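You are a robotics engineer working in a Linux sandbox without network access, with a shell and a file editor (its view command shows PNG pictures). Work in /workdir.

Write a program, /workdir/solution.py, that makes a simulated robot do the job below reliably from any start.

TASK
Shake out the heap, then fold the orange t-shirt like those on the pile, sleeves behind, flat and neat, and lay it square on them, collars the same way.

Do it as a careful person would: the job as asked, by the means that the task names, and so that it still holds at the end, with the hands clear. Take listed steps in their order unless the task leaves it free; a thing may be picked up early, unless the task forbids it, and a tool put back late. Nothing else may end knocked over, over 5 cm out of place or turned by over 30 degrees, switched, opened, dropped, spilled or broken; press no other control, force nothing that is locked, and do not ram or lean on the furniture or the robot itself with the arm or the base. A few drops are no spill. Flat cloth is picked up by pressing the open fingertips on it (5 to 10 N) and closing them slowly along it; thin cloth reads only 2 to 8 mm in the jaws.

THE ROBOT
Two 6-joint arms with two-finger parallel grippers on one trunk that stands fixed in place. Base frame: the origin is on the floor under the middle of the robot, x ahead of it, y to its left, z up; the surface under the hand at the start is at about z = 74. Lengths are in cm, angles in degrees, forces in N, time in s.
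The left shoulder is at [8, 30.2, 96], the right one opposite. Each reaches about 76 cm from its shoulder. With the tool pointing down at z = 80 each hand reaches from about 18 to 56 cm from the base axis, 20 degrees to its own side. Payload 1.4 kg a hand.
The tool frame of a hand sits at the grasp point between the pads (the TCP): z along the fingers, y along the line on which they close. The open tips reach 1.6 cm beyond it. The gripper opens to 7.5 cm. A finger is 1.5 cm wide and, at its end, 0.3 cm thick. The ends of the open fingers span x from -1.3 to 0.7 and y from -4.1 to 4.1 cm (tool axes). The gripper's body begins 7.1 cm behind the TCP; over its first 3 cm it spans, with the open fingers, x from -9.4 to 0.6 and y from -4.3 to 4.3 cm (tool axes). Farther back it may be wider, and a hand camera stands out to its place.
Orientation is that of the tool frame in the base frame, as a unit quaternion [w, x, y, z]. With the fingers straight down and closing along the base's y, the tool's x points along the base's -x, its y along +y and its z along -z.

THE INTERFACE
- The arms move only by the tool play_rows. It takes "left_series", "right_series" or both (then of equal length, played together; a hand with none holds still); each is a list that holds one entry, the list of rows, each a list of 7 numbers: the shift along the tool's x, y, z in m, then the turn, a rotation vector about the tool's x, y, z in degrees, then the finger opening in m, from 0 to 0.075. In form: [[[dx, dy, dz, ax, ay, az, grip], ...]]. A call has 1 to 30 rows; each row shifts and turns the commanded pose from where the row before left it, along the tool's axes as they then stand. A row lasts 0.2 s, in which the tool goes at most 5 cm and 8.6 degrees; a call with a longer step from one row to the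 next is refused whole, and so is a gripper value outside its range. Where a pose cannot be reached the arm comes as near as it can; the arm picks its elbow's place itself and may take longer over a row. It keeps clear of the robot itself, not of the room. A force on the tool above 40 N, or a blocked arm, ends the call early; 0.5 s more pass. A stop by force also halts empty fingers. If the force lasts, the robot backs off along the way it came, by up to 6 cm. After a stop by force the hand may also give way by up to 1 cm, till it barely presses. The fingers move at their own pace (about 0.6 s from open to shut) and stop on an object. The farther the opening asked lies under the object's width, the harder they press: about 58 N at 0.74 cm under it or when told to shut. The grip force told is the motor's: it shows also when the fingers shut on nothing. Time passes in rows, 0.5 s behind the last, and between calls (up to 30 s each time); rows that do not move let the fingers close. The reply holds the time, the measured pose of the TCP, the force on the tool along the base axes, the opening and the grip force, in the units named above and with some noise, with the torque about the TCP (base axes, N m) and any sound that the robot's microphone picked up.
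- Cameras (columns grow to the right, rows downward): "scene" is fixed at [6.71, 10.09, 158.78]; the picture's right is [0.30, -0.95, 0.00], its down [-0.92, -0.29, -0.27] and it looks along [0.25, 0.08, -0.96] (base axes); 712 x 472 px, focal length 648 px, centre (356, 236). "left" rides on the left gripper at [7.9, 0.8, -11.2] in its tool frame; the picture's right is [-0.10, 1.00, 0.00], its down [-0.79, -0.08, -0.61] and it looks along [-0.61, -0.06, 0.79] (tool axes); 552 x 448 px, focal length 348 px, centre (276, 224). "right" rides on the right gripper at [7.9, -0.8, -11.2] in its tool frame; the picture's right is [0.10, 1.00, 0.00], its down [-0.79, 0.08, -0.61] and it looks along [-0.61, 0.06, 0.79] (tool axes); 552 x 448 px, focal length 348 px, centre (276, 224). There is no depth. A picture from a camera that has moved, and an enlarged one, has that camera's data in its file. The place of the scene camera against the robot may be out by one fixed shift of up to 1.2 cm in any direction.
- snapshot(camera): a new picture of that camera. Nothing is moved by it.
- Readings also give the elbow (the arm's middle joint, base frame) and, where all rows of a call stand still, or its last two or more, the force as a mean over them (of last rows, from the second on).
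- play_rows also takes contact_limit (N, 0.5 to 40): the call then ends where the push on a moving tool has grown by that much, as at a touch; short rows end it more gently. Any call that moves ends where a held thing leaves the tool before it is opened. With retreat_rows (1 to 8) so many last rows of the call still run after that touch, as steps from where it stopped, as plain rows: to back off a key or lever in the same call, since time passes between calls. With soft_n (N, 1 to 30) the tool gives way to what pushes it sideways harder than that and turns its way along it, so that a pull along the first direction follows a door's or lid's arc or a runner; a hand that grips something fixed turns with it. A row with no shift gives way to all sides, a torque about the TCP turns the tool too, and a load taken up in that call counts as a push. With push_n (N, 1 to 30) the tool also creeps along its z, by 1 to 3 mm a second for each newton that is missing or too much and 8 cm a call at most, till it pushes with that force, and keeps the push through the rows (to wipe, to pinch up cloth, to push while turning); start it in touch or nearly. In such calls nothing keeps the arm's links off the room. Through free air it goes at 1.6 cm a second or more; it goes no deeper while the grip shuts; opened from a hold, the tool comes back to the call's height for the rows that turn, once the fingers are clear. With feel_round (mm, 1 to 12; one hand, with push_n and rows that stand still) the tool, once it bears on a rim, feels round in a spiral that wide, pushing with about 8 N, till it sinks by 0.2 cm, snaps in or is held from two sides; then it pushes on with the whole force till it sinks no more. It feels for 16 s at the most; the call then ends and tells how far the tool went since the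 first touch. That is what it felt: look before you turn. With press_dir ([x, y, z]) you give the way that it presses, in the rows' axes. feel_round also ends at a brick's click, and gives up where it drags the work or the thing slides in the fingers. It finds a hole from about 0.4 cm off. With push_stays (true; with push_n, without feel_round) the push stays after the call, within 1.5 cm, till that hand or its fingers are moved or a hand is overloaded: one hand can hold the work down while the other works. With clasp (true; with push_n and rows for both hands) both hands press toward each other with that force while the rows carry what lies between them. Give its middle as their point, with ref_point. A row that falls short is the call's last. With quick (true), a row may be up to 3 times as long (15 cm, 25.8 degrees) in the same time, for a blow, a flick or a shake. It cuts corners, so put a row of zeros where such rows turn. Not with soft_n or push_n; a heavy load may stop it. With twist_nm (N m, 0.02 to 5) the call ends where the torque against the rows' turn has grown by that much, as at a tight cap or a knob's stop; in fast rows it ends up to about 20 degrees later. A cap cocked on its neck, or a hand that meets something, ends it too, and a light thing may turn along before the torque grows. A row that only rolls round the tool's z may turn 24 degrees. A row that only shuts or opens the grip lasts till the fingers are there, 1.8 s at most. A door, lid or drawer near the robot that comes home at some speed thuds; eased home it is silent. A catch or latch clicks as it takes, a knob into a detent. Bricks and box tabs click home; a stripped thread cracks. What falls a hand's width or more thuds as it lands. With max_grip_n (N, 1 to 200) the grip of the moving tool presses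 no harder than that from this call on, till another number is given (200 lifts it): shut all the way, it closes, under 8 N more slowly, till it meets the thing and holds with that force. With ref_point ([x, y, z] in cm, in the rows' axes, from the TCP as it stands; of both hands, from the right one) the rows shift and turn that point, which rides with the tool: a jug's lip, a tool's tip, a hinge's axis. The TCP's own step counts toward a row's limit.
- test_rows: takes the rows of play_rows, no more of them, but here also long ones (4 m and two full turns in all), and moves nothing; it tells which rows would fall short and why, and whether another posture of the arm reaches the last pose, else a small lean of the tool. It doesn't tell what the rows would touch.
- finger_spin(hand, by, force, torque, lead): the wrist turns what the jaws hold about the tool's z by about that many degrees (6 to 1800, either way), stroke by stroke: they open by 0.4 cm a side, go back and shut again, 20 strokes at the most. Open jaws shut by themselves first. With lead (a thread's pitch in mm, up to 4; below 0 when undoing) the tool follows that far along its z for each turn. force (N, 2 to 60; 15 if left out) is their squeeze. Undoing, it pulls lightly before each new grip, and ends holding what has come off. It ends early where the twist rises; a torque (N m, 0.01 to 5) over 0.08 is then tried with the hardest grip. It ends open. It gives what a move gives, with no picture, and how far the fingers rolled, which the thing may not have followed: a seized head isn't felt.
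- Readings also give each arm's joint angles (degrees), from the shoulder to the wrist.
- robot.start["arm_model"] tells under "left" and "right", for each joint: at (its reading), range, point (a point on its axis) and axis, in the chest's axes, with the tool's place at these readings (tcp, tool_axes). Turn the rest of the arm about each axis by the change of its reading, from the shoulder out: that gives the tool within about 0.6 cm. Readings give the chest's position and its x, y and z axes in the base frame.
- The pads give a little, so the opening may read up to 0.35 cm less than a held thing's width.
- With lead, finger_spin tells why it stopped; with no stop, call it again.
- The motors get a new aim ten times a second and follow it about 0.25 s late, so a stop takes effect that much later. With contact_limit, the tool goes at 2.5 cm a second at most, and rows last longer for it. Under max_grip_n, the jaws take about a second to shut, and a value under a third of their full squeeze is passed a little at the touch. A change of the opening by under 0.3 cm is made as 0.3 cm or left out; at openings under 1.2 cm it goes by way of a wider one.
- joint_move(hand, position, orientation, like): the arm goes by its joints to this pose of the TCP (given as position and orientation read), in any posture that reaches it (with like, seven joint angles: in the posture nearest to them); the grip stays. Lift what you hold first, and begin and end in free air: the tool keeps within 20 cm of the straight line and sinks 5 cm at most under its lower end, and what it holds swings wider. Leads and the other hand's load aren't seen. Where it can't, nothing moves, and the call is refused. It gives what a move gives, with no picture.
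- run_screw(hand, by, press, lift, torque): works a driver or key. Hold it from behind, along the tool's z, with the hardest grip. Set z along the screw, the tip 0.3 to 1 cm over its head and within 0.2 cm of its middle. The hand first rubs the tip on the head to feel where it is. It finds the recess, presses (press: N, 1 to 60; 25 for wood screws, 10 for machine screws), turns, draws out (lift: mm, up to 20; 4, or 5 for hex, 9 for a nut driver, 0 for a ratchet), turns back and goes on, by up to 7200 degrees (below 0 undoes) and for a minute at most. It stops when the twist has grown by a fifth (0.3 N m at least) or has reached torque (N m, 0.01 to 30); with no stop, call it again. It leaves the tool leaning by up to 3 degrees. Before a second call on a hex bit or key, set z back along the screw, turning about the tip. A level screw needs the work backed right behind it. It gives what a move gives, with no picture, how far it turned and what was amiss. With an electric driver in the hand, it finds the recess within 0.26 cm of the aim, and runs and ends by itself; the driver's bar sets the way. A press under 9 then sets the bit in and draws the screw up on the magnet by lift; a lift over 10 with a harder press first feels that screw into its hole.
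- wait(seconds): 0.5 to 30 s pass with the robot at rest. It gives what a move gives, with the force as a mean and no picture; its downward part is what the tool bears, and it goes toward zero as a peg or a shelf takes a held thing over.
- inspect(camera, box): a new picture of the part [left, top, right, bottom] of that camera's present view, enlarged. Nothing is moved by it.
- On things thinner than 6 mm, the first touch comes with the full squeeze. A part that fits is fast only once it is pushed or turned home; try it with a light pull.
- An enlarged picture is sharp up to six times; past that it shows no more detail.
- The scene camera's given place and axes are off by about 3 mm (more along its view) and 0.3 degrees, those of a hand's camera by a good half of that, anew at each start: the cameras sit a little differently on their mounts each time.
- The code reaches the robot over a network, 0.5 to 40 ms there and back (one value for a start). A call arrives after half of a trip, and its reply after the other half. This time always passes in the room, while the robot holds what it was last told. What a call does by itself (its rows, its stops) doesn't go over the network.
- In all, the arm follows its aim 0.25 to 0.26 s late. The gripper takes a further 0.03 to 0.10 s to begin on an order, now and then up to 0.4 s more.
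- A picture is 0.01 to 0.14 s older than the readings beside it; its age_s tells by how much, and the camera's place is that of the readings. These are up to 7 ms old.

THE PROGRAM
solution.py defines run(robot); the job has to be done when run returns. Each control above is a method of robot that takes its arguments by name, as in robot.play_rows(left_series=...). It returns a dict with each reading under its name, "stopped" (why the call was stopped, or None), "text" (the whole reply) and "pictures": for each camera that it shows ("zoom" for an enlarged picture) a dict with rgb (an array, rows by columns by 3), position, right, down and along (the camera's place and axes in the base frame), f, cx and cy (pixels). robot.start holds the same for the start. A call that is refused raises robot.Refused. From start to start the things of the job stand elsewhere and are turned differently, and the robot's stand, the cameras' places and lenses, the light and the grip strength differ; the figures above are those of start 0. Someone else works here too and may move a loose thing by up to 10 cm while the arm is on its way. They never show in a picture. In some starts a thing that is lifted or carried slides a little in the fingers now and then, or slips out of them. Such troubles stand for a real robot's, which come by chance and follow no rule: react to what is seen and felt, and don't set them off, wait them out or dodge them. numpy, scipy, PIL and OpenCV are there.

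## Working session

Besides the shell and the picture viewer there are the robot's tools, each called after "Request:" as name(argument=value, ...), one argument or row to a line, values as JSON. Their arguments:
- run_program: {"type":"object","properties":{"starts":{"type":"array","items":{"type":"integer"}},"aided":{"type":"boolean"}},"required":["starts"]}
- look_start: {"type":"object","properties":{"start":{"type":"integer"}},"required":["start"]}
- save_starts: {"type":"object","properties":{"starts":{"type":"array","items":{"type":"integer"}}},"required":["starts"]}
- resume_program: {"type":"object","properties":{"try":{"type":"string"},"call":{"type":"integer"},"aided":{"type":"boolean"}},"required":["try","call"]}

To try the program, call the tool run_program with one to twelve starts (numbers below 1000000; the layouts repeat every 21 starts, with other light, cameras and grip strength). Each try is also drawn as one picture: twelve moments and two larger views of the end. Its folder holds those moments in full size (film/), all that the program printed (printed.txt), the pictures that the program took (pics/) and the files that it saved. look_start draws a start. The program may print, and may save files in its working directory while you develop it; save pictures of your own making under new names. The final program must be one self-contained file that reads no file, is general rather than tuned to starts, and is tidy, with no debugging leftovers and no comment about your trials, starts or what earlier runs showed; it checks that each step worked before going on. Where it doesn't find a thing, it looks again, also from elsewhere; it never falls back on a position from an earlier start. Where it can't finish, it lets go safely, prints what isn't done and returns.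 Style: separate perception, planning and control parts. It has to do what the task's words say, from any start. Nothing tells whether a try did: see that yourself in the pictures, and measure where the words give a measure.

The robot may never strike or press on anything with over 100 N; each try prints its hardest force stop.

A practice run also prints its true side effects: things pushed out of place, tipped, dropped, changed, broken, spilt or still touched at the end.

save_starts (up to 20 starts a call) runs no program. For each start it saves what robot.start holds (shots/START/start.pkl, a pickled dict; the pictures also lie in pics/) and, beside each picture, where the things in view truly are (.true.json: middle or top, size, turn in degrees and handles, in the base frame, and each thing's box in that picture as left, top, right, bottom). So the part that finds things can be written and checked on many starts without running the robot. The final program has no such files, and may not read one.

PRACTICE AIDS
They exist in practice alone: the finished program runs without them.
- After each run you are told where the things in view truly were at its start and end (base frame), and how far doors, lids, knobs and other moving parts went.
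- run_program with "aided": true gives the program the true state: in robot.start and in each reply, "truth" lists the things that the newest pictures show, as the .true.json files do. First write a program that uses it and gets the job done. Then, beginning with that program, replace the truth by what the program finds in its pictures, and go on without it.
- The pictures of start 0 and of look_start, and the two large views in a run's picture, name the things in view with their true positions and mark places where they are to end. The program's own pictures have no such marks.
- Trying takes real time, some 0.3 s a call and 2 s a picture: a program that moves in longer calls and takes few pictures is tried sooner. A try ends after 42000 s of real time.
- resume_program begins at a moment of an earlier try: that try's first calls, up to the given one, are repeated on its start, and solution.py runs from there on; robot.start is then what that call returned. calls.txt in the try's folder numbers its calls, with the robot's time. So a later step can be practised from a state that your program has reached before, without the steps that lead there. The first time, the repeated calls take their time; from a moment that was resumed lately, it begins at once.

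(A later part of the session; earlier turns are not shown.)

View /workdir/tmp/m.png

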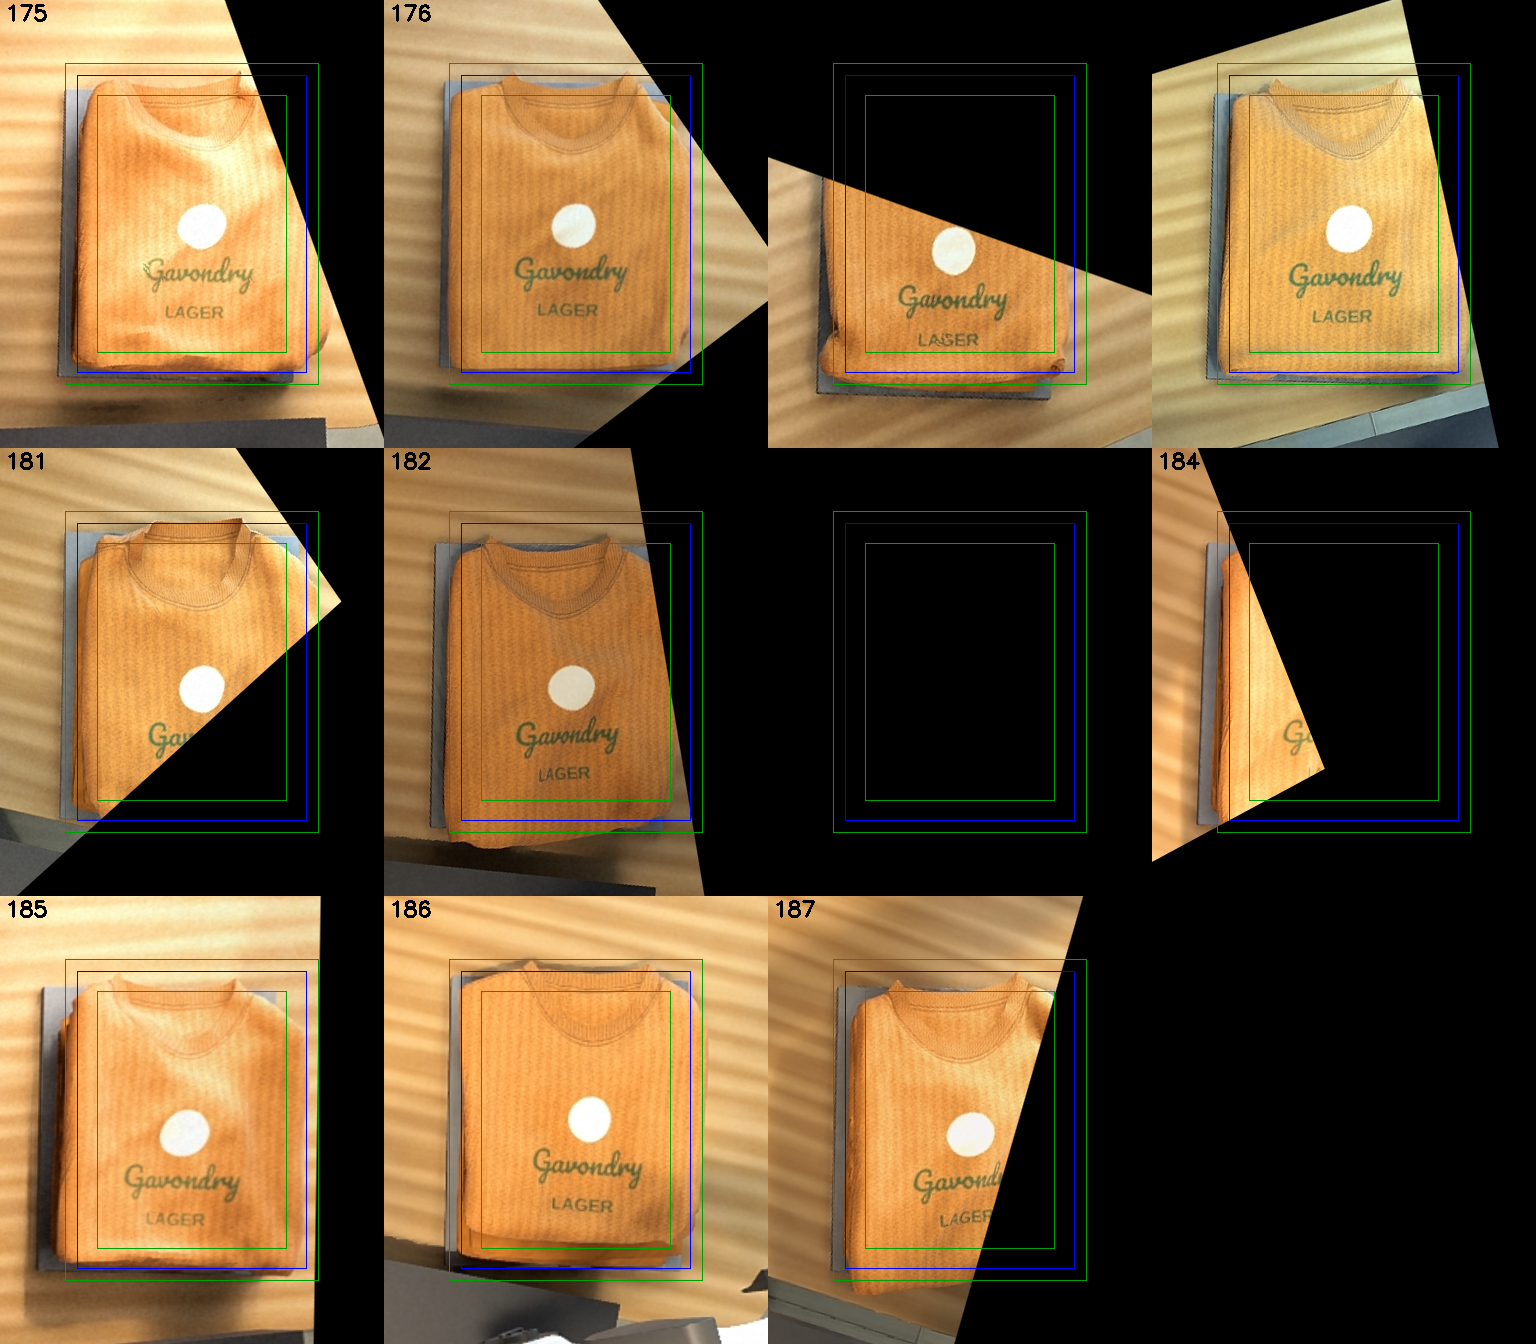

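View /workdir/runs/065_start182/film.png

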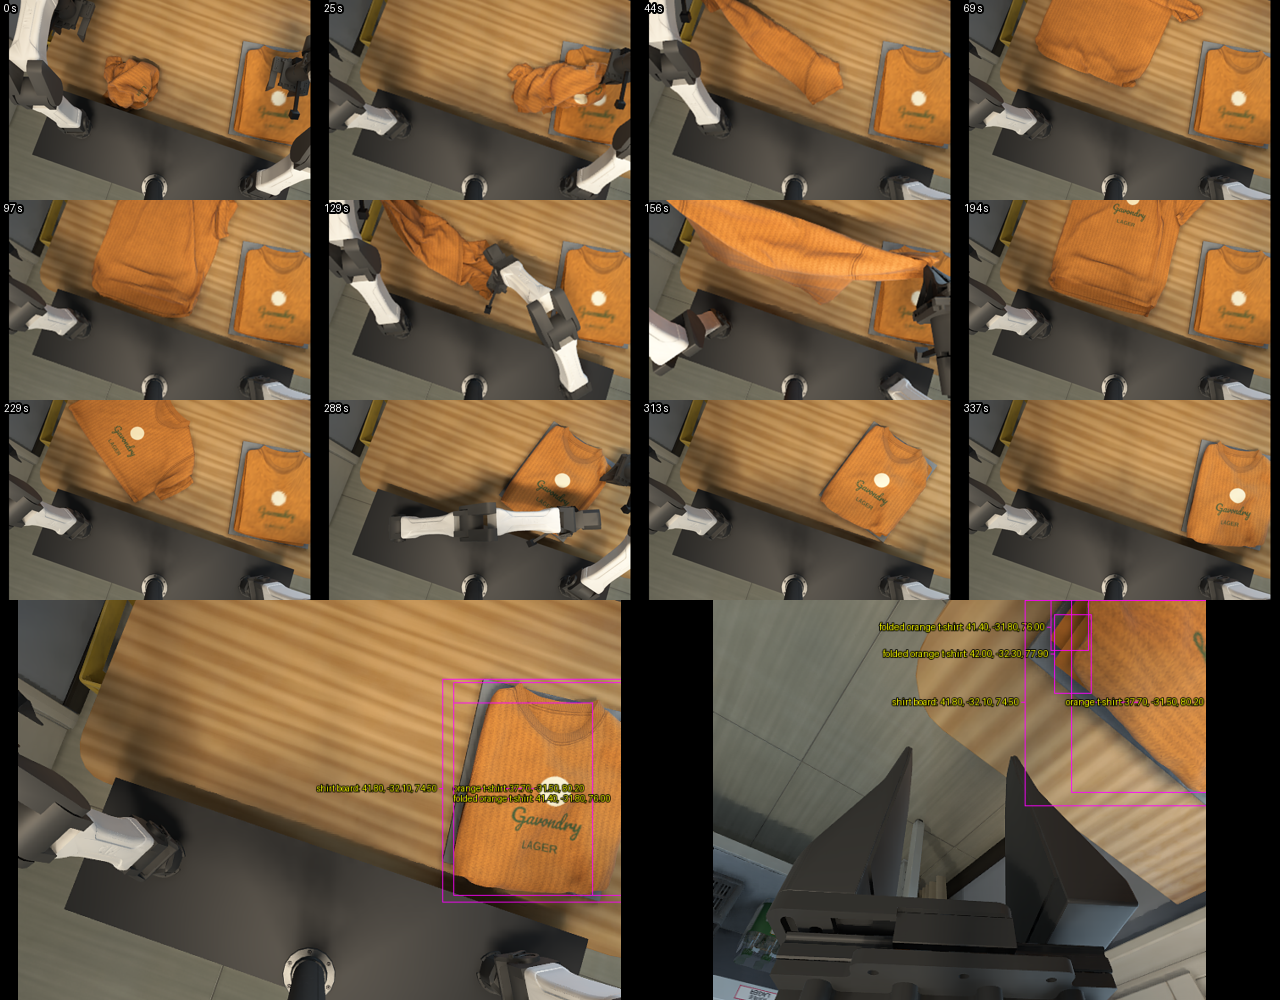

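```bash
cd /workdir; sed -n 560,1180p solution.py
```

```text
    headings = near.heading + np.arange(-25, 25.1, 0.5)
    waves = towards(headings + 90)[..., None] / np.arange(1.1, 1.45, 0.02) * 0.2 * 1024
    strength = spectrum[tuple(waves.round().astype(int))].max(1)
    return headings[strength.argmax()] if strength.max() > 4 * np.median(strength) else None


def creasing(view, dot, height, size):
    """How sharply creases show as dark lines on a rectangle of cloth round the disc's place, leaving out the print."""
    offsets = np.stack(np.meshgrid(*(np.arange(-extent / 2, extent / 2, 0.2) for extent in size), indexing="ij"), -1) - (1, 0)
    points, origin = at_height(dot.origin + offsets @ dot.axes, height), Place(vec(0, 0), 0.0)
    plain = (cv2.erode(np.uint8(view.sample(view.free * (1 - view.grey), points) > 0.5), np.ones((15, 15))) > 0) & (norm(offsets) > 5)
    for distance, box in LETTERING:
        plain &= origin.moved(-distance).outside(offsets, box) > 0
    (uu, uv), (_, vv) = (np.gradient(slope, 0.2) for slope in np.gradient(blur(view.sample(view.shade, points), 2.75), 0.2))
    return np.percentile(((uu + vv) / 2 + np.hypot((uu - vv) / 2, uv))[plain], 98) if plain.mean() > 0.2 else 0.0


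def straight_line(along, across):
    """Offset and slant of the line that most of these points follow."""
    fit = least_squares(lambda p: across - p[0] - p[1] * along, (np.median(across), 0.0), loss="cauchy", f_scale=0.5)
    return fit.x[0], np.degrees(np.arctan(fit.x[1]))


class Outline:
    """The patch that the loose shirt covers, seen from above at some height."""

    def __init__(self, views, pile, height=TABLE + 0.6):
        points, self.views = at_height(GRID, height), views
        cloth, wood, grey = sum(view.evidence(points) * (view.off_pile(points, pile, FOLDED_SIZE + 2.5, BOARD_TOP, PILE_TOP) > 0)
                                for view in views)
        mask = np.uint8((cloth + wood > 0.15) & (blur(cloth - wood - 0.3 * grey, 0.3 / CELL) > 0))
        mask = cv2.morphologyEx(cv2.morphologyEx(mask, cv2.MORPH_OPEN, disc(0.75)), cv2.MORPH_CLOSE, disc(0.75))
        labels, count = ndimage.label(mask)
        sizes = np.bincount(labels[(GRID[..., 0] > 16) & (GRID[..., 0] < 75)], minlength=count + 1)[1:]
        if not count or sizes.max() * CELL ** 2 < 40:
            raise Trouble("the shirt is not in sight")
        mask = ndimage.binary_fill_holes(labels == sizes.argmax() + 1)
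        rim = tuple(max(cv2.findContours(np.uint8(mask), cv2.RETR_EXTERNAL, cv2.CHAIN_APPROX_NONE)[0], key=len)[:, 0].T[::-1])
        self.spots, self.rim, self.votes = GRID[mask], GRID[rim], (cloth - wood) / (cloth + wood + 0.1)
        self.by_table = cv2.dilate(np.uint8((wood > 0.15) & ~mask), disc(1.5))[rim] > 0

    def inward(self, spot, radius=6.0):
        """The direction in which the cloth lies from a spot on its rim."""
        return unit(self.spots[norm(self.spots - spot) < radius].mean(0) - spot)

    def tip(self, direction, near=None):
        """The point of the cloth that juts out farthest in a direction; with near, within a hand's breadth of that."""
        rim = self.rim if near is None else self.rim[norm(self.rim - near) < 9]
        if not len(rim):
            raise Trouble("a corner of the shirt is not where it was put")
        reach = rim @ direction
        front = rim[reach > reach.max() - 0.4]
        return front[norm(front - np.median(front, 0)).argmin()]

    def hem(self):
        """The two ends, left one first, of a straight edge of the hem's length that faces the robot, or None."""
        front = self.rim[self.rim[:, 0] < self.rim[:, 0].min() + 24]
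        best, least = None, 1.0
        for slant in range(-30, 31, 5):
            place = Place(vec(0, 0), slant)
            u, v = place.local(front).T
            near = u < u.min() + 9
            left, right = (front[near][(SIGN[side] * 0.8 * v - u)[near].argmax()] for side in SIDES)
            place, width = Place((left + right) / 2, bearing(left - right) - 90), norm(left - right)
            u, v = place.local(self.spots).T
            edge = np.array([u[np.abs(v - part * width) < 1].min(initial=9) for part in np.linspace(-0.45, 0.45, 15)])
            body = np.mean([np.ptp(v[np.abs(u - depth) < 0.5]) if (np.abs(u - depth) < 0.5).any() else 0 for depth in (5, 10)])
            misfit = max(abs(width - 44) / 7, np.abs(edge).max() / 4.5, abs(body - width) / 8, abs(place.heading) / 25)
            if misfit < least:
                best, least = (left, right), misfit
        return best

    def ends(self, place, lines):
        """Where the cloth begins and ends along a place's axis, on lines at these distances to its left."""
        u, v = place.local(self.spots).T
        strips = [u[np.abs(v - line) < 0.5] for line in lines]
        if not all(len(strip) for strip in strips):
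            raise Trouble("the shirt does not lie where it was put")
        return np.array([(strip.min() + HALO, strip.max() - HALO) for strip in strips]).T

    def sides(self, place, lines):
        """The cloth's right and left edges on lines across a place's axis."""
        return self.ends(place.moved(angle=90), -np.asarray(lines))

    def body(self, place):
        """For a shirt spread out from this place: its frame at the middle of the hem, and its width if it lies flat."""
        lines = np.arange(5.0, 33)
        for _ in range(2):
            right, left = self.sides(place, lines)
            offset, slant = straight_line(lines, (left + right) / 2)
            place = place.moved(0, offset, slant)
        hem = self.ends(place, np.linspace(-18, 18, 13))[0]
        right, left = self.sides(place, lines)
        width = np.median((left - right)[-9:])
        flat = -2.6 < width - HEM_WIDTH < 6 and np.percentile(left - right, 15) > HEM_WIDTH - 5 and np.ptp(np.sort(hem)[2:-2]) < 4.5
        return place.moved(np.median(hem), np.median((left + right)[-9:]) / 2), width if flat else None

    def top_half(self, place):
        """For a shirt folded across: its frame, from the fold toward the collar, its length, and the ends of the fold that show."""
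        lines = np.linspace(-18, 18, 19)
        offset, slant = straight_line(lines, self.ends(place, lines)[0])
        place = place.moved(offset, 0, -slant)
        edges = np.median(self.sides(place, np.arange(2.0, 6)), 1)
        shown = [self.by_table[norm(self.rim - place.spot(3.5, edge)).argmin()] for edge in edges]
        return place, self.ends(place, lines[3:-3])[1].max(), edges[shown]


def shirt_rim(step):
    """Points all round the flat shirt, about this far apart."""
    return np.vstack([np.linspace(a, b, max(1, round(norm(b - a) / step)), endpoint=False) for a, b in zip(SHIRT, SHIRT[1:])])


def draped(points, left, right):
    """Where points of the shirt hang (up, left) from the middle between two that are held, and in which of the two layers."""
    along, offsets = unit(left - right), points - (left + right) / 2
    across, depth = (offsets * along).sum(-1), offsets[..., 1] * along[..., 0] - offsets[..., 0] * along[..., 1]
    beyond = np.maximum(np.abs(across) - norm(left - right) / 2, 0)
    return np.stack([-np.hypot(depth, 0.8 * beyond), across - 0.6 * np.sign(across) * beyond], -1), depth > 0


class Drape:
    """Which two points of its rim the shirt hung from, doubled, before it was laid down with its ridge heading for top.

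    The shirt's left is taken to be the side that the left hand holds.
    """

    def __init__(self, outline, top, span):
        cells = GRID[::4, ::4]
        votes = outline.votes[::4, ::4] * (np.abs(cells[..., 0] - 38.5) < 21)
        behind, holds = np.cumsum(votes[::-1], 0)[::-1], shirt_rim(4)
        left, right = holds[np.array(np.nonzero((holds[:, 1:] >= 0) & (np.abs(norm(holds[:, None] - holds) - span - 5) < 9)))]
        rims = np.round(draped(shirt_rim(0.7), left[:, None], right[:, None])[0]).astype(int)
        fronts = np.zeros((len(left), 101), int)
        np.minimum.at(fronts, (np.arange(len(left))[:, None], rims[..., 1] + 50), rims[..., 0])
        shifts = np.stack(np.mgrid[-14:13, -6:7:2], -1).reshape(-1, 2)
        x, y = np.round(top - cells[0, 0] + shifts).astype(int).T[..., None]
        covered = behind[np.clip(x + fronts[:, None], 0, len(behind) - 1), np.clip(y + np.arange(-50, 51), 0, behind.shape[1] - 1)]
        odd = 0.5 * (norm(left - right) - span - 3) ** 2 + 3 * sum(norm(hold[:, None] - LIKELY_HOLDS).min(1) for hold in (left, right))
        score = covered.sum(-1) - odd[:, None] - shifts ** 2 @ (0.6, 1.0)
        best, shift = np.unravel_index(score.argmax(), score.shape)
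        self.held, self.top = {LEFT: left[best], RIGHT: right[best]}, top + shifts[shift]
        self.by_shoulders = min(left[best, 0], right[best, 0]) > 36 and right[best, 1] < 0 < left[best, 1]

    def spot(self, points):
        """Where these points of the shirt lie on the table."""
        return self.top + draped(points, *self.held.values())[0]

    def lies_free(self, point):
        """Whether a point of the shirt lies well clear of the other layer."""
        rim = shirt_rim(1)
        other = self.spot(rim[draped(rim, *self.held.values())[1] != draped(point, *self.held.values())[1]])
        return len(other) < 3 or cv2.pointPolygonTest(cv2.convexHull(np.float32(other)), self.spot(point).tolist(), True) < -3


# ------------------------------------------------------------------ planning

OPEN = 0.075
PUSH_HEIGHT = TABLE + 0.1
SLIDING_RADIUS = 20.0
PINCH_REACH = 57.5
HAND_CAMERA = {side: (vec(7.9, 0.8 * sign, -11.2), np.array([[-0.1 * sign, 1, 0], [-0.79, -0.08 * sign, -0.61],
                                                             [-0.61, -0.06 * sign, 0.79]])) for side, sign in SIGN.items()}
SHUT_TIP = np.array([[x, y, TIP] for x in (0.7, -1.3) for y in (0.3, -0.3)])
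FINGER_FLANKS = np.array([[x, y, -3.0] for x in (0.7, -2.3) for y in (1.8, -1.8)])

Pinch = namedtuple("Pinch", "spot deeper closing slack yaw height thickness", defaults=(90.0, None, TABLE, 0.0))
Pinch.__doc__ = """Where to pinch, the shift for another try, the line to close along and its leeway, the tool's preferred yaw,
the height of what lies under the cloth, and how thick a grip on all its layers is at least."""


class Path:
    """A way for one hand, built piece by piece; the n-th pieces of two hands' paths are played together."""

    PARTS = np.linspace(0, 1, 17)[1:, None]

    def __init__(self, side, point, frame, grip):
        self.side = side
        self.points, self.frames, self.grips, self.rows = point[None], frame[None], vec(grip), vec(0)

    @property
    def end(self):
        return self.points[-1]

    def _extend(self, points, frames, grip, rows):
        count = len(self.PARTS)
        self.points, self.frames = np.concatenate([self.points, points]), np.concatenate([self.frames, frames])
        self.grips = np.append(self.grips, np.full(count, self.grips[-1] if grip is None else grip))
        self.rows = np.append(self.rows, np.full(count, rows / count))
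        return self

    def line(self, point, frame=None, grip=None, rows=0, fit=True):
        """Go straight, in at least this many rows; with fit, the tool is turned where the arm's limits call for it."""
        start, point = self.frames[-1], np.asarray(point, float)
        frame = start if frame is None else frame
        spin = Rotation.from_matrix(start.T @ (fit_frame(self.side, point, frame) if fit else frame)).as_rotvec()
        points = self.end + self.PARTS * (point - self.end)
        frames = start @ Rotation.from_rotvec(self.PARTS * spin).as_matrix()
        return self._extend(points, fit_frames(self.side, points, frames) if fit else frames, grip, rows)

    def swing(self, point, frame, grip=None):
        """Go by turning each joint evenly, no lower than the lower end."""
        first, _ = solve_arm(self.side, self.end, self.frames[-1])
        last, _ = solve_arm(self.side, point, fit_frame(self.side, point, frame))
        chain, frames = arm_chain(self.side, first + self.PARTS * (last - first))
        points = chain[:, -1] + (1 - self.PARTS) * (self.end - arm_chain(self.side, first)[0][-1])
        points[:, 2] = np.maximum(points[:, 2], min(self.end[2], point[2]))
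        return self._extend(points, fit_frames(self.side, points, frames), grip, 0)

    def rise(self, height, fit=False):
        return self.line(self.end + max(0, height - self.end[2]) * UP, fit=fit)

    def stay(self, rows, grip=None):
        """Hold still; while the fingers move the hand creeps up, as rows at rest would wait for them."""
        return self.line(self.end + (0 if grip is None else 0.15 * rows) * UP, None, grip, rows, False)


def sample_paths(paths, speed, turn_rate):
    """Cut paths into rows of at most this length and turn: for each hand a list of (point, frame, grip)."""
    effort = np.zeros(max(len(path.points) for path in paths))
    for path in paths:
        steps = np.max([norm(np.diff(path.points, axis=0)) / speed, path.rows[1:],
                        angle_between(path.frames[1:], path.frames[:-1]) / turn_rate], 0)
        effort[1:len(steps) + 1] = np.maximum(effort[1:len(steps) + 1], steps)
    clock = np.cumsum(effort + 1e-6)
    ticks = np.linspace(clock[0], clock[-1], max(1, int(np.ceil(clock[-1] - 0.02))) + 1)[1:]
    poses = {}
    for path in paths:
        index = np.minimum(np.interp(ticks, clock, np.arange(len(clock))), len(path.points) - 1)
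        low = np.minimum(index.astype(int), len(path.points) - 2)
        part = (index - low)[:, None]
        spin = Rotation.from_matrix(np.swapaxes(path.frames[low], 1, 2) @ path.frames[low + 1]).as_rotvec()
        poses[path.side] = list(zip(path.points[low] + part * (path.points[low + 1] - path.points[low]),
                                    path.frames[low] @ Rotation.from_rotvec(part * spin).as_matrix(),
                                    path.grips[np.round(index).astype(int)]))
    return poses


def leaning(side, point):
    """The most upright tool frame that reaches a point."""
    tilt = np.arange(-25, 125, 2.5)
    frames = tool_frame(heading_of(side, point), 90 - tilt)
    short = np.maximum(2 - margins(side, np.tile(point, (len(tilt), 1)), frames).min(-1), 0)
    return frames[(np.abs(tilt) + 30 * short).argmin()]


def parked(side):
    """A pose that leaves the scene camera's view of the table free."""
    point = at_height(shoulder(side)[:2] + 26 * towards(62 * SIGN[side]), 100)
    return point, leaning(side, point)


def way(side, *points):
    """Poses for one hand through these points, its tool as upright as it can be."""
    return {side: [(point, leaning(side, point)) for point in points]}


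class Ridge(namedtuple("Ridge", "half twists", defaults=((0.0, 0.0),))):
    """The line of cloth between the hands: half its length, and each tool's yaw against the way that it faces."""

    def wider(self, by):
        return self._replace(half=self.half + by / 2)

    def options(self, side, point, heading, tilt, before):
        """Poses at a point, tilted forward about this far, in which the hand is clear of the cloth that hangs from it."""
< truncated lines 265-345 >
...h.slack) + 4 * np.maximum(twist - pinch.slack - 5, 0) + 0.6 * np.abs(pitch - 90)
            + 0.1 * np.abs(wrap(yaw - heading)) + 8 * on_pile)
    if pinch.yaw is not None:
        cost += np.maximum(0, np.abs(wrap(yaw - pinch.yaw)) - 20)
    best = [k for k in cost.argsort() if good[k]][:60]
    if not best or radius_of(side, pinch.spot) > PINCH_REACH + 3:
        raise Trouble("the cloth lies out of reach")
    return points[best], frames[best], cost[best]


def plan_pinches(pinches, resting, pile):
    """Poses for one or two pinches at once that keep the arms apart; a hand without one stays at its resting pose."""
    options = {side: pinch_options(side, pinches[side], pile) if side in pinches
               else (resting[side][0][None], resting[side][1][None], vec(0)) for side in SIDES}
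    chosen, gap = apart(options, pinches)
    if gap < 1:
        raise Trouble("the arms would meet")
    return {side: chosen[side] for side in pinches}


def next_sleeve(drape):
    """The hand that should now move on to the sleeve of its side, as the other has a good hold; None if neither should."""
    costs = {}
    for side, tip in SLEEVE_TIPS.items():
        kept = drape.held[OTHER[side]]
        cost = min(norm(kept - SLEEVE_TIPS[OTHER[side]]), *(15 + 0.2 * norm(kept - end) for end in HEM_ENDS.values()))
        if cost < 24 and norm(kept - tip) > 20 and drape.spot(tip)[0] < 56 and drape.lies_free(tip):
            costs[side] = cost
    return min(costs, key=costs.get, default=None)


def shift_for_pinch(side, spot, pile):
    """How far to the left a spot has to be moved to lie within the hand's reach and clear of the pile."""
    shifts = np.arange(-20.0, 13)
    spots = spot + shifts[:, None] * (0, 1)
    lack = np.maximum(radius_of(side, spots) - PINCH_REACH + 3.5, 7 - pile.outside(spots, BOARD_SIZE))
    return shifts[(np.abs(shifts) + 5 * np.maximum(lack, 0)).argmin()]


def after_push(origin, heading, push):
    """Where pushes (place on the edge, inward normal and travel, in the pile's axes) take a pile that slides evenly."""
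    spot, normal, travel = push[..., :2], push[..., 2:4], push[..., 4]
    lever = spot[..., 0] * normal[..., 1] - spot[..., 1] * normal[..., 0]
    shift = travel / (1 + (lever / SLIDING_RADIUS) ** 2)
    angle = np.degrees(shift * lever / SLIDING_RADIUS ** 2)
    return origin + (shift * np.sinc(angle / 360))[..., None] * turned(normal, heading + angle / 2), heading + angle


def push_cost(origin, heading, push, bench):
    """How awkward these pushes are for the right arm; while the shirt is on the bench, also those that will undo them."""
    cost = 3 + 0.08 * push[..., 4]
    for part in (0, 1):
        centre, angle = after_push(origin, heading, push * (1, 1, 1, 1, part))
        for back in (0, 1) if bench else (0,):
            normal = turned(push[..., 2:4], angle) * (1 - 2 * back)
            spot = centre + turned(push[..., :2] + back * BOARD_SIZE * push[..., 2:4], angle) - 4 * (part == back) * normal
            outward = (unit(spot - shoulder(RIGHT)[:2]) * normal).sum(-1)
            radius = radius_of(RIGHT, spot)
            nearest = 21 + 4 * np.maximum(normal[..., 0], 0) ** 2  # the hand leans back from the way that it pushes
            excess = np.max([radius - np.interp(outward, (-0.8, -0.1), (54, 61)), 19 - radius, 2 * (nearest - spot[..., 0])], 0)
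            if bench and not back:
                excess = np.maximum(excess, -2 * bench.moved(18).outside(spot, (46, 78)))
            cost = cost + 0.5 * np.maximum(excess, 0) ** 2
    return cost


def lay_strain(origin, heading, bench):
    """How far the arms would have to overreach to lay the shirt on a pile at these places, or it would shove the shirt."""
    def spot(u, v):
        return origin + turned(vec(u, v), heading)

    near_right = spot(-17, -14.3)
    shove = np.max([np.min(((33, 27) + bench.local(spot(u, BOARD_SIZE[1] / 2)) * (-1, 1)), -1) for u in range(-19, 20, 6)], 0)
    excess = np.stack([radius_of(LEFT, near_right) - np.interp(heading, (-35, -10), (61.5, 59.5)), 24 - near_right[..., 0],
                       radius_of(RIGHT, spot(7, 25)) - 72, radius_of(RIGHT, spot(-17, 18)) - 53, shove, np.abs(heading + 20) - 45])
    return (np.maximum(excess, 0) ** 2).sum(0) / 3


def displacement(origin, heading, home):
    """How much it matters that a pile at these places is not at home."""
    distance = norm(origin - home.origin)
    return (distance / 1.4) ** 2 + 10 * np.maximum(distance - 3, 0) ** 2 + (wrap(heading - home.heading) / 9.5) ** 2


def plan_push(pile, misfit, bench, stuck):
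    """The first of up to three pushes, unlike those that got stuck, that lower the misfit most cheaply; None if none pays."""
    pushes = np.array([[*((BOARD_SIZE / 2 - 4) * part * np.abs(normal[::-1]) - BOARD_SIZE / 2 * normal), *normal, travel]
                       for normal in np.array([(1, 0), (-1, 0), (0, 1), (0, -1)]) for part in np.linspace(-1, 1, 9)
                       for travel in (3.5, *range(5, 36, 2))])
    for push in stuck:
        pushes = pushes[norm(pushes[:, :2] - push[:2]) > 5]
    origin, heading, spent, first = pile.origin[None], vec(pile.heading), vec(0), None
    least, best = misfit(origin, heading)[0], None
    for _ in range(3):
        spent = (spent[:, None] + push_cost(origin[:, None], heading[:, None], pushes, bench)).ravel()
        origin, heading = after_push(origin[:, None], heading[:, None], pushes)
        origin, heading = origin.reshape(-1, 2), heading.ravel()
        first = np.arange(len(pushes)) if first is None else np.repeat(first, len(pushes))
        left_over = misfit(origin, heading)
        if (spent + left_over).min() < least:
            least, best = (spent + left_over).min(), pushes[first[(spent + left_over).argmin()]]
        keep = (spent + 0.5 * np.sqrt(left_over)).argsort()[:150]
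        origin, heading, spent, first = origin[keep], heading[keep], spent[keep], first[keep]
    return best


def push_poses(pile, push):
    """Steadily turning poses in which the shut fingertips lead along a push, low on the board's edge."""
    yaw, ahead, across = (grid.ravel() for grid in np.meshgrid(np.arange(-180, 180, 10), *[np.arange(-48, 49, 6)] * 2))
    frames = turn(1, ahead) @ turn(0, across) @ tool_frame(yaw, 90)
    lean = np.degrees(np.arccos(-frames[:, 2, 2]))
    corners, flanks = (in_tool(np.zeros(3), frames, outline) for outline in (SHUT_TIP, FINGER_FLANKS))
    total, steps = None, []
    for part in np.linspace(0, 1, 2 + int(push[4] / 4)):
        place = Place(*after_push(pile.origin, pile.heading, push * (1, 1, 1, 1, part)))
        inward = at_height(push[2:4] @ place.axes, 0)
        lead = np.exp(6 * corners @ inward)
        touch = (corners * lead[..., None]).sum(1) / lead.sum(1)[:, None]
        below = touch[:, 2] - corners[..., 2].min(1)
        points = at_height(place.spot(*push[:2]), PUSH_HEIGHT) - touch + below[:, None] * UP
        room = np.min([margins(RIGHT, points + 2 * inward, frames).min(-1),
                       *(margins(RIGHT, points - 4 * inward + lift * UP, frames)[:, :-1].min(-1) + 2 for lift in (-4, 5))], 0)
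        cost = (0.1 * lean + 10 * below + 15 * np.maximum((flanks @ inward).max(-1) - touch @ inward + 0.6, 0)
                + 6 * np.maximum(3 - room, 0))
        keep = cost.argsort()[:300]
        cost, before = cost[keep], None
        if steps:
            ways = total + 0.04 * angle_between(frames[keep][:, None], steps[-1][1]) ** 2
            cost, before = cost + ways.min(1), ways.argmin(1)
        total = cost
        steps.append((points[keep], frames[keep], inward, before))
    if total.min() > 28 * len(steps):
        raise Trouble("the hand cannot get at the board there")
    k, chosen = total.argmin(), []
    for points, frames, inward, before in steps[::-1]:
        chosen.insert(0, (points[k], frames[k], inward))
        k = before[k] if before is not None else k
    return chosen


# ------------------------------------------------------------------ control


class Arms:
    """Drives both hands and keeps track of what they were last told."""

    def __init__(self, robot):
        self.robot, self.state = robot, robot.start
        self.command = {side: (*self.pose(side), OPEN) for side in SIDES}
        self.adrift = set()  # hands whose commanded pose is known only roughly, as a move ended early

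    def pose(self, side):
        w, x, y, z = self.state[side + "_orientation"]
        return vec(*self.state[side + "_position"]), Rotation.from_quat([x, y, z, w]).as_matrix()

    def clock(self):
        return self.state["clock"] - self.robot.start["clock"]

    def gap(self, side):
        return self.state[side + "_finger_gap"]

    def borne(self, side):
        """The upward force on a hand."""
        return self.state[side + "_wrist_force"][2]

    def holds(self, side):
        return self.command[side][2] == 0 and self.gap(side) > 0.07

    def holders(self):
        return [side for side in SIDES if self.holds(side)]

    def path(self, side):
        return Path(side, *self.command[side])

    def _check_move(self, sides):
        """A move that has ended early is a Trouble; the hands then go on from where they are."""
        if self.state["stopped"] or "out of reach" in self.state["text"]:
            for side in SIDES if self.state["stopped"] else sides:
                self.command[side] = (*self.pose(side), min(OPEN, self.gap(side) / 100) * (self.gap(side) > 1.5))
                self.adrift.add(side)
            raise Trouble(f"a move ended early: {self.state['stopped'] or 'out of reach'}")

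    def play(self, poses, **options):
        """Play one row for each (point, frame, grip)."""
        for first in range(0, len(next(iter(poses.values()))), 30):
            series, before = {}, dict(self.command)
            for side, steps in poses.items():
                rows = []
                for point, frame, grip in steps[first:first + 30]:
                    origin, axes, _ = self.command[side]
                    spin = Rotation.from_matrix(axes.T @ frame).as_rotvec(degrees=True)
                    rows.append([*map(float, axes.T @ (point - origin) / 100), *map(float, spin), round(float(grip), 4)])
                    self.command[side] = (point, frame, grip)
                series[side + "_series"] = [rows]
            try:
                self.state = self.robot.play_rows(**series, **options)
            except self.robot.Refused as refusal:
                self.command = before
                raise Trouble(f"a move was refused: {refusal}")
            self._check_move(poses)

    def follow(self, paths, speed=4.6):
        """Play paths together at this many cm a row."""
        if speed > 5:
            self.play(sample_paths(list(paths), speed, 2 * speed), quick=True)
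        else:
            self.play(sample_paths(list(paths), speed, 8))

    def travel(self, goals, grip=None, low=None):
        """Swing free hands to their poses, one after the other if they would meet; then straight down to low."""
        plans = []
        for late in (None, *goals):
            paths = {}
            for side in SIDES:
                path = paths[side] = self.path(side)
                path.rise(min(92, path.end[2] + 5) if side in self.adrift and side in goals else TABLE + 3)
                path.rise(min(85, goals[side][0][2]) if side in goals else 0, fit=True)
                for its_turn in (side != late, side == late):
                    path.swing(*goals[side], grip) if its_turn and side in goals else path.stay(0)
            gap = clearance(*[(paths[side].points, paths[side].frames) for side in SIDES])[2 * len(Path.PARTS):].min()
            plans.append((gap, paths))
            if gap > 2.5:
                break
        paths = max(plans, key=lambda plan: plan[0])[1]
        if low is not None:
            for side in goals:
                paths[side].stay(0.7).line(*low[side], rows=2, fit=False)
        self.follow([paths[side] for side in goals], speed=8)

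    def park(self, sides=SIDES):
        """Take free hands out of the way; one whose pose has become uncertain is told it anew, by its joints."""
        goals = {side: parked(side) for side in sides if norm(self.command[side][0] - parked(side)[0]) > 1}
        if goals:
            with suppress(Trouble):
                self.travel(goals, 0.045)
        for side in sides:
            point, frame = parked(side)
            if side in self.adrift or angle_between(self.pose(side)[1], frame) > 4.5:
                x, y, z, w = Rotation.from_matrix(frame).as_quat().tolist()
                like = np.insert(solve_arm(side, point, frame)[0], 2, 0).tolist()
                with suppress(self.robot.Refused):
                    self.state = self.robot.joint_move(hand=side, position=point.tolist(), orientation=[w, x, y, z], like=like)
                    self.command[side] = (point, frame, self.command[side][2])
                    self.adrift.discard(side)
                    self._check_move([side])
            if norm(self.pose(side)[0] - point) > 6:
                raise Trouble("an arm could not be taken out of the way")

    def hover(self, poses, opening):
        """Bring the open fingers just over the poses at which they will pinch."""
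        self.travel({side: (point + 8 * UP, frame) for side, (point, frame) in poses.items()}, opening,
                    {side: (point + 2 * UP, frame) for side, (point, frame) in poses.items()})

    def press_and_close(self, poses):
        """Press the open fingertips on the cloth and shut them slowly along it."""
        paths = []
        for side, (point, frame) in poses.items():
            point = point - at_height(0.4 * towards(heading_of(side, point)), 0)
            path = self.path(side).line(point + 1.8 * UP, frame, rows=1, fit=False).line(point, frame, rows=3, fit=False)
            paths.append(path.line(*pressed(side, point, frame), rows=3, fit=False).stay(1))
        rows = sample_paths(paths, 4.6, 8)
        for steps in rows.values():
            point, frame, opening = steps[-1]
            grips = [*np.linspace(opening, 0.015, int(opening / 0.0075))[1:], 0, 0, 0]
            # The hand trembles a little, as rows at rest would each wait for the fingers.
            steps += [(point + (0.16 * (k % 2 == 0) + 0.3 * k / len(grips)) * UP, frame, grip) for k, grip in enumerate(grips)]
        self.play(rows)

    def pat(self, side, point, frame):
        """Come straight down on cloth with the fingers apart, and lift them again."""
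        self.travel({side: (point + 11 * UP, frame)}, 0.05, {side: (point + 5 * UP, frame)})
        self.follow([self.path(side).line(point, rows=4, fit=False).stay(1).line(point + 9 * UP, rows=3)])

    def let_go(self, sides=SIDES):
        """Open the fingers a little, then lift them off the cloth."""
        paths = []
        for side in sides:
```

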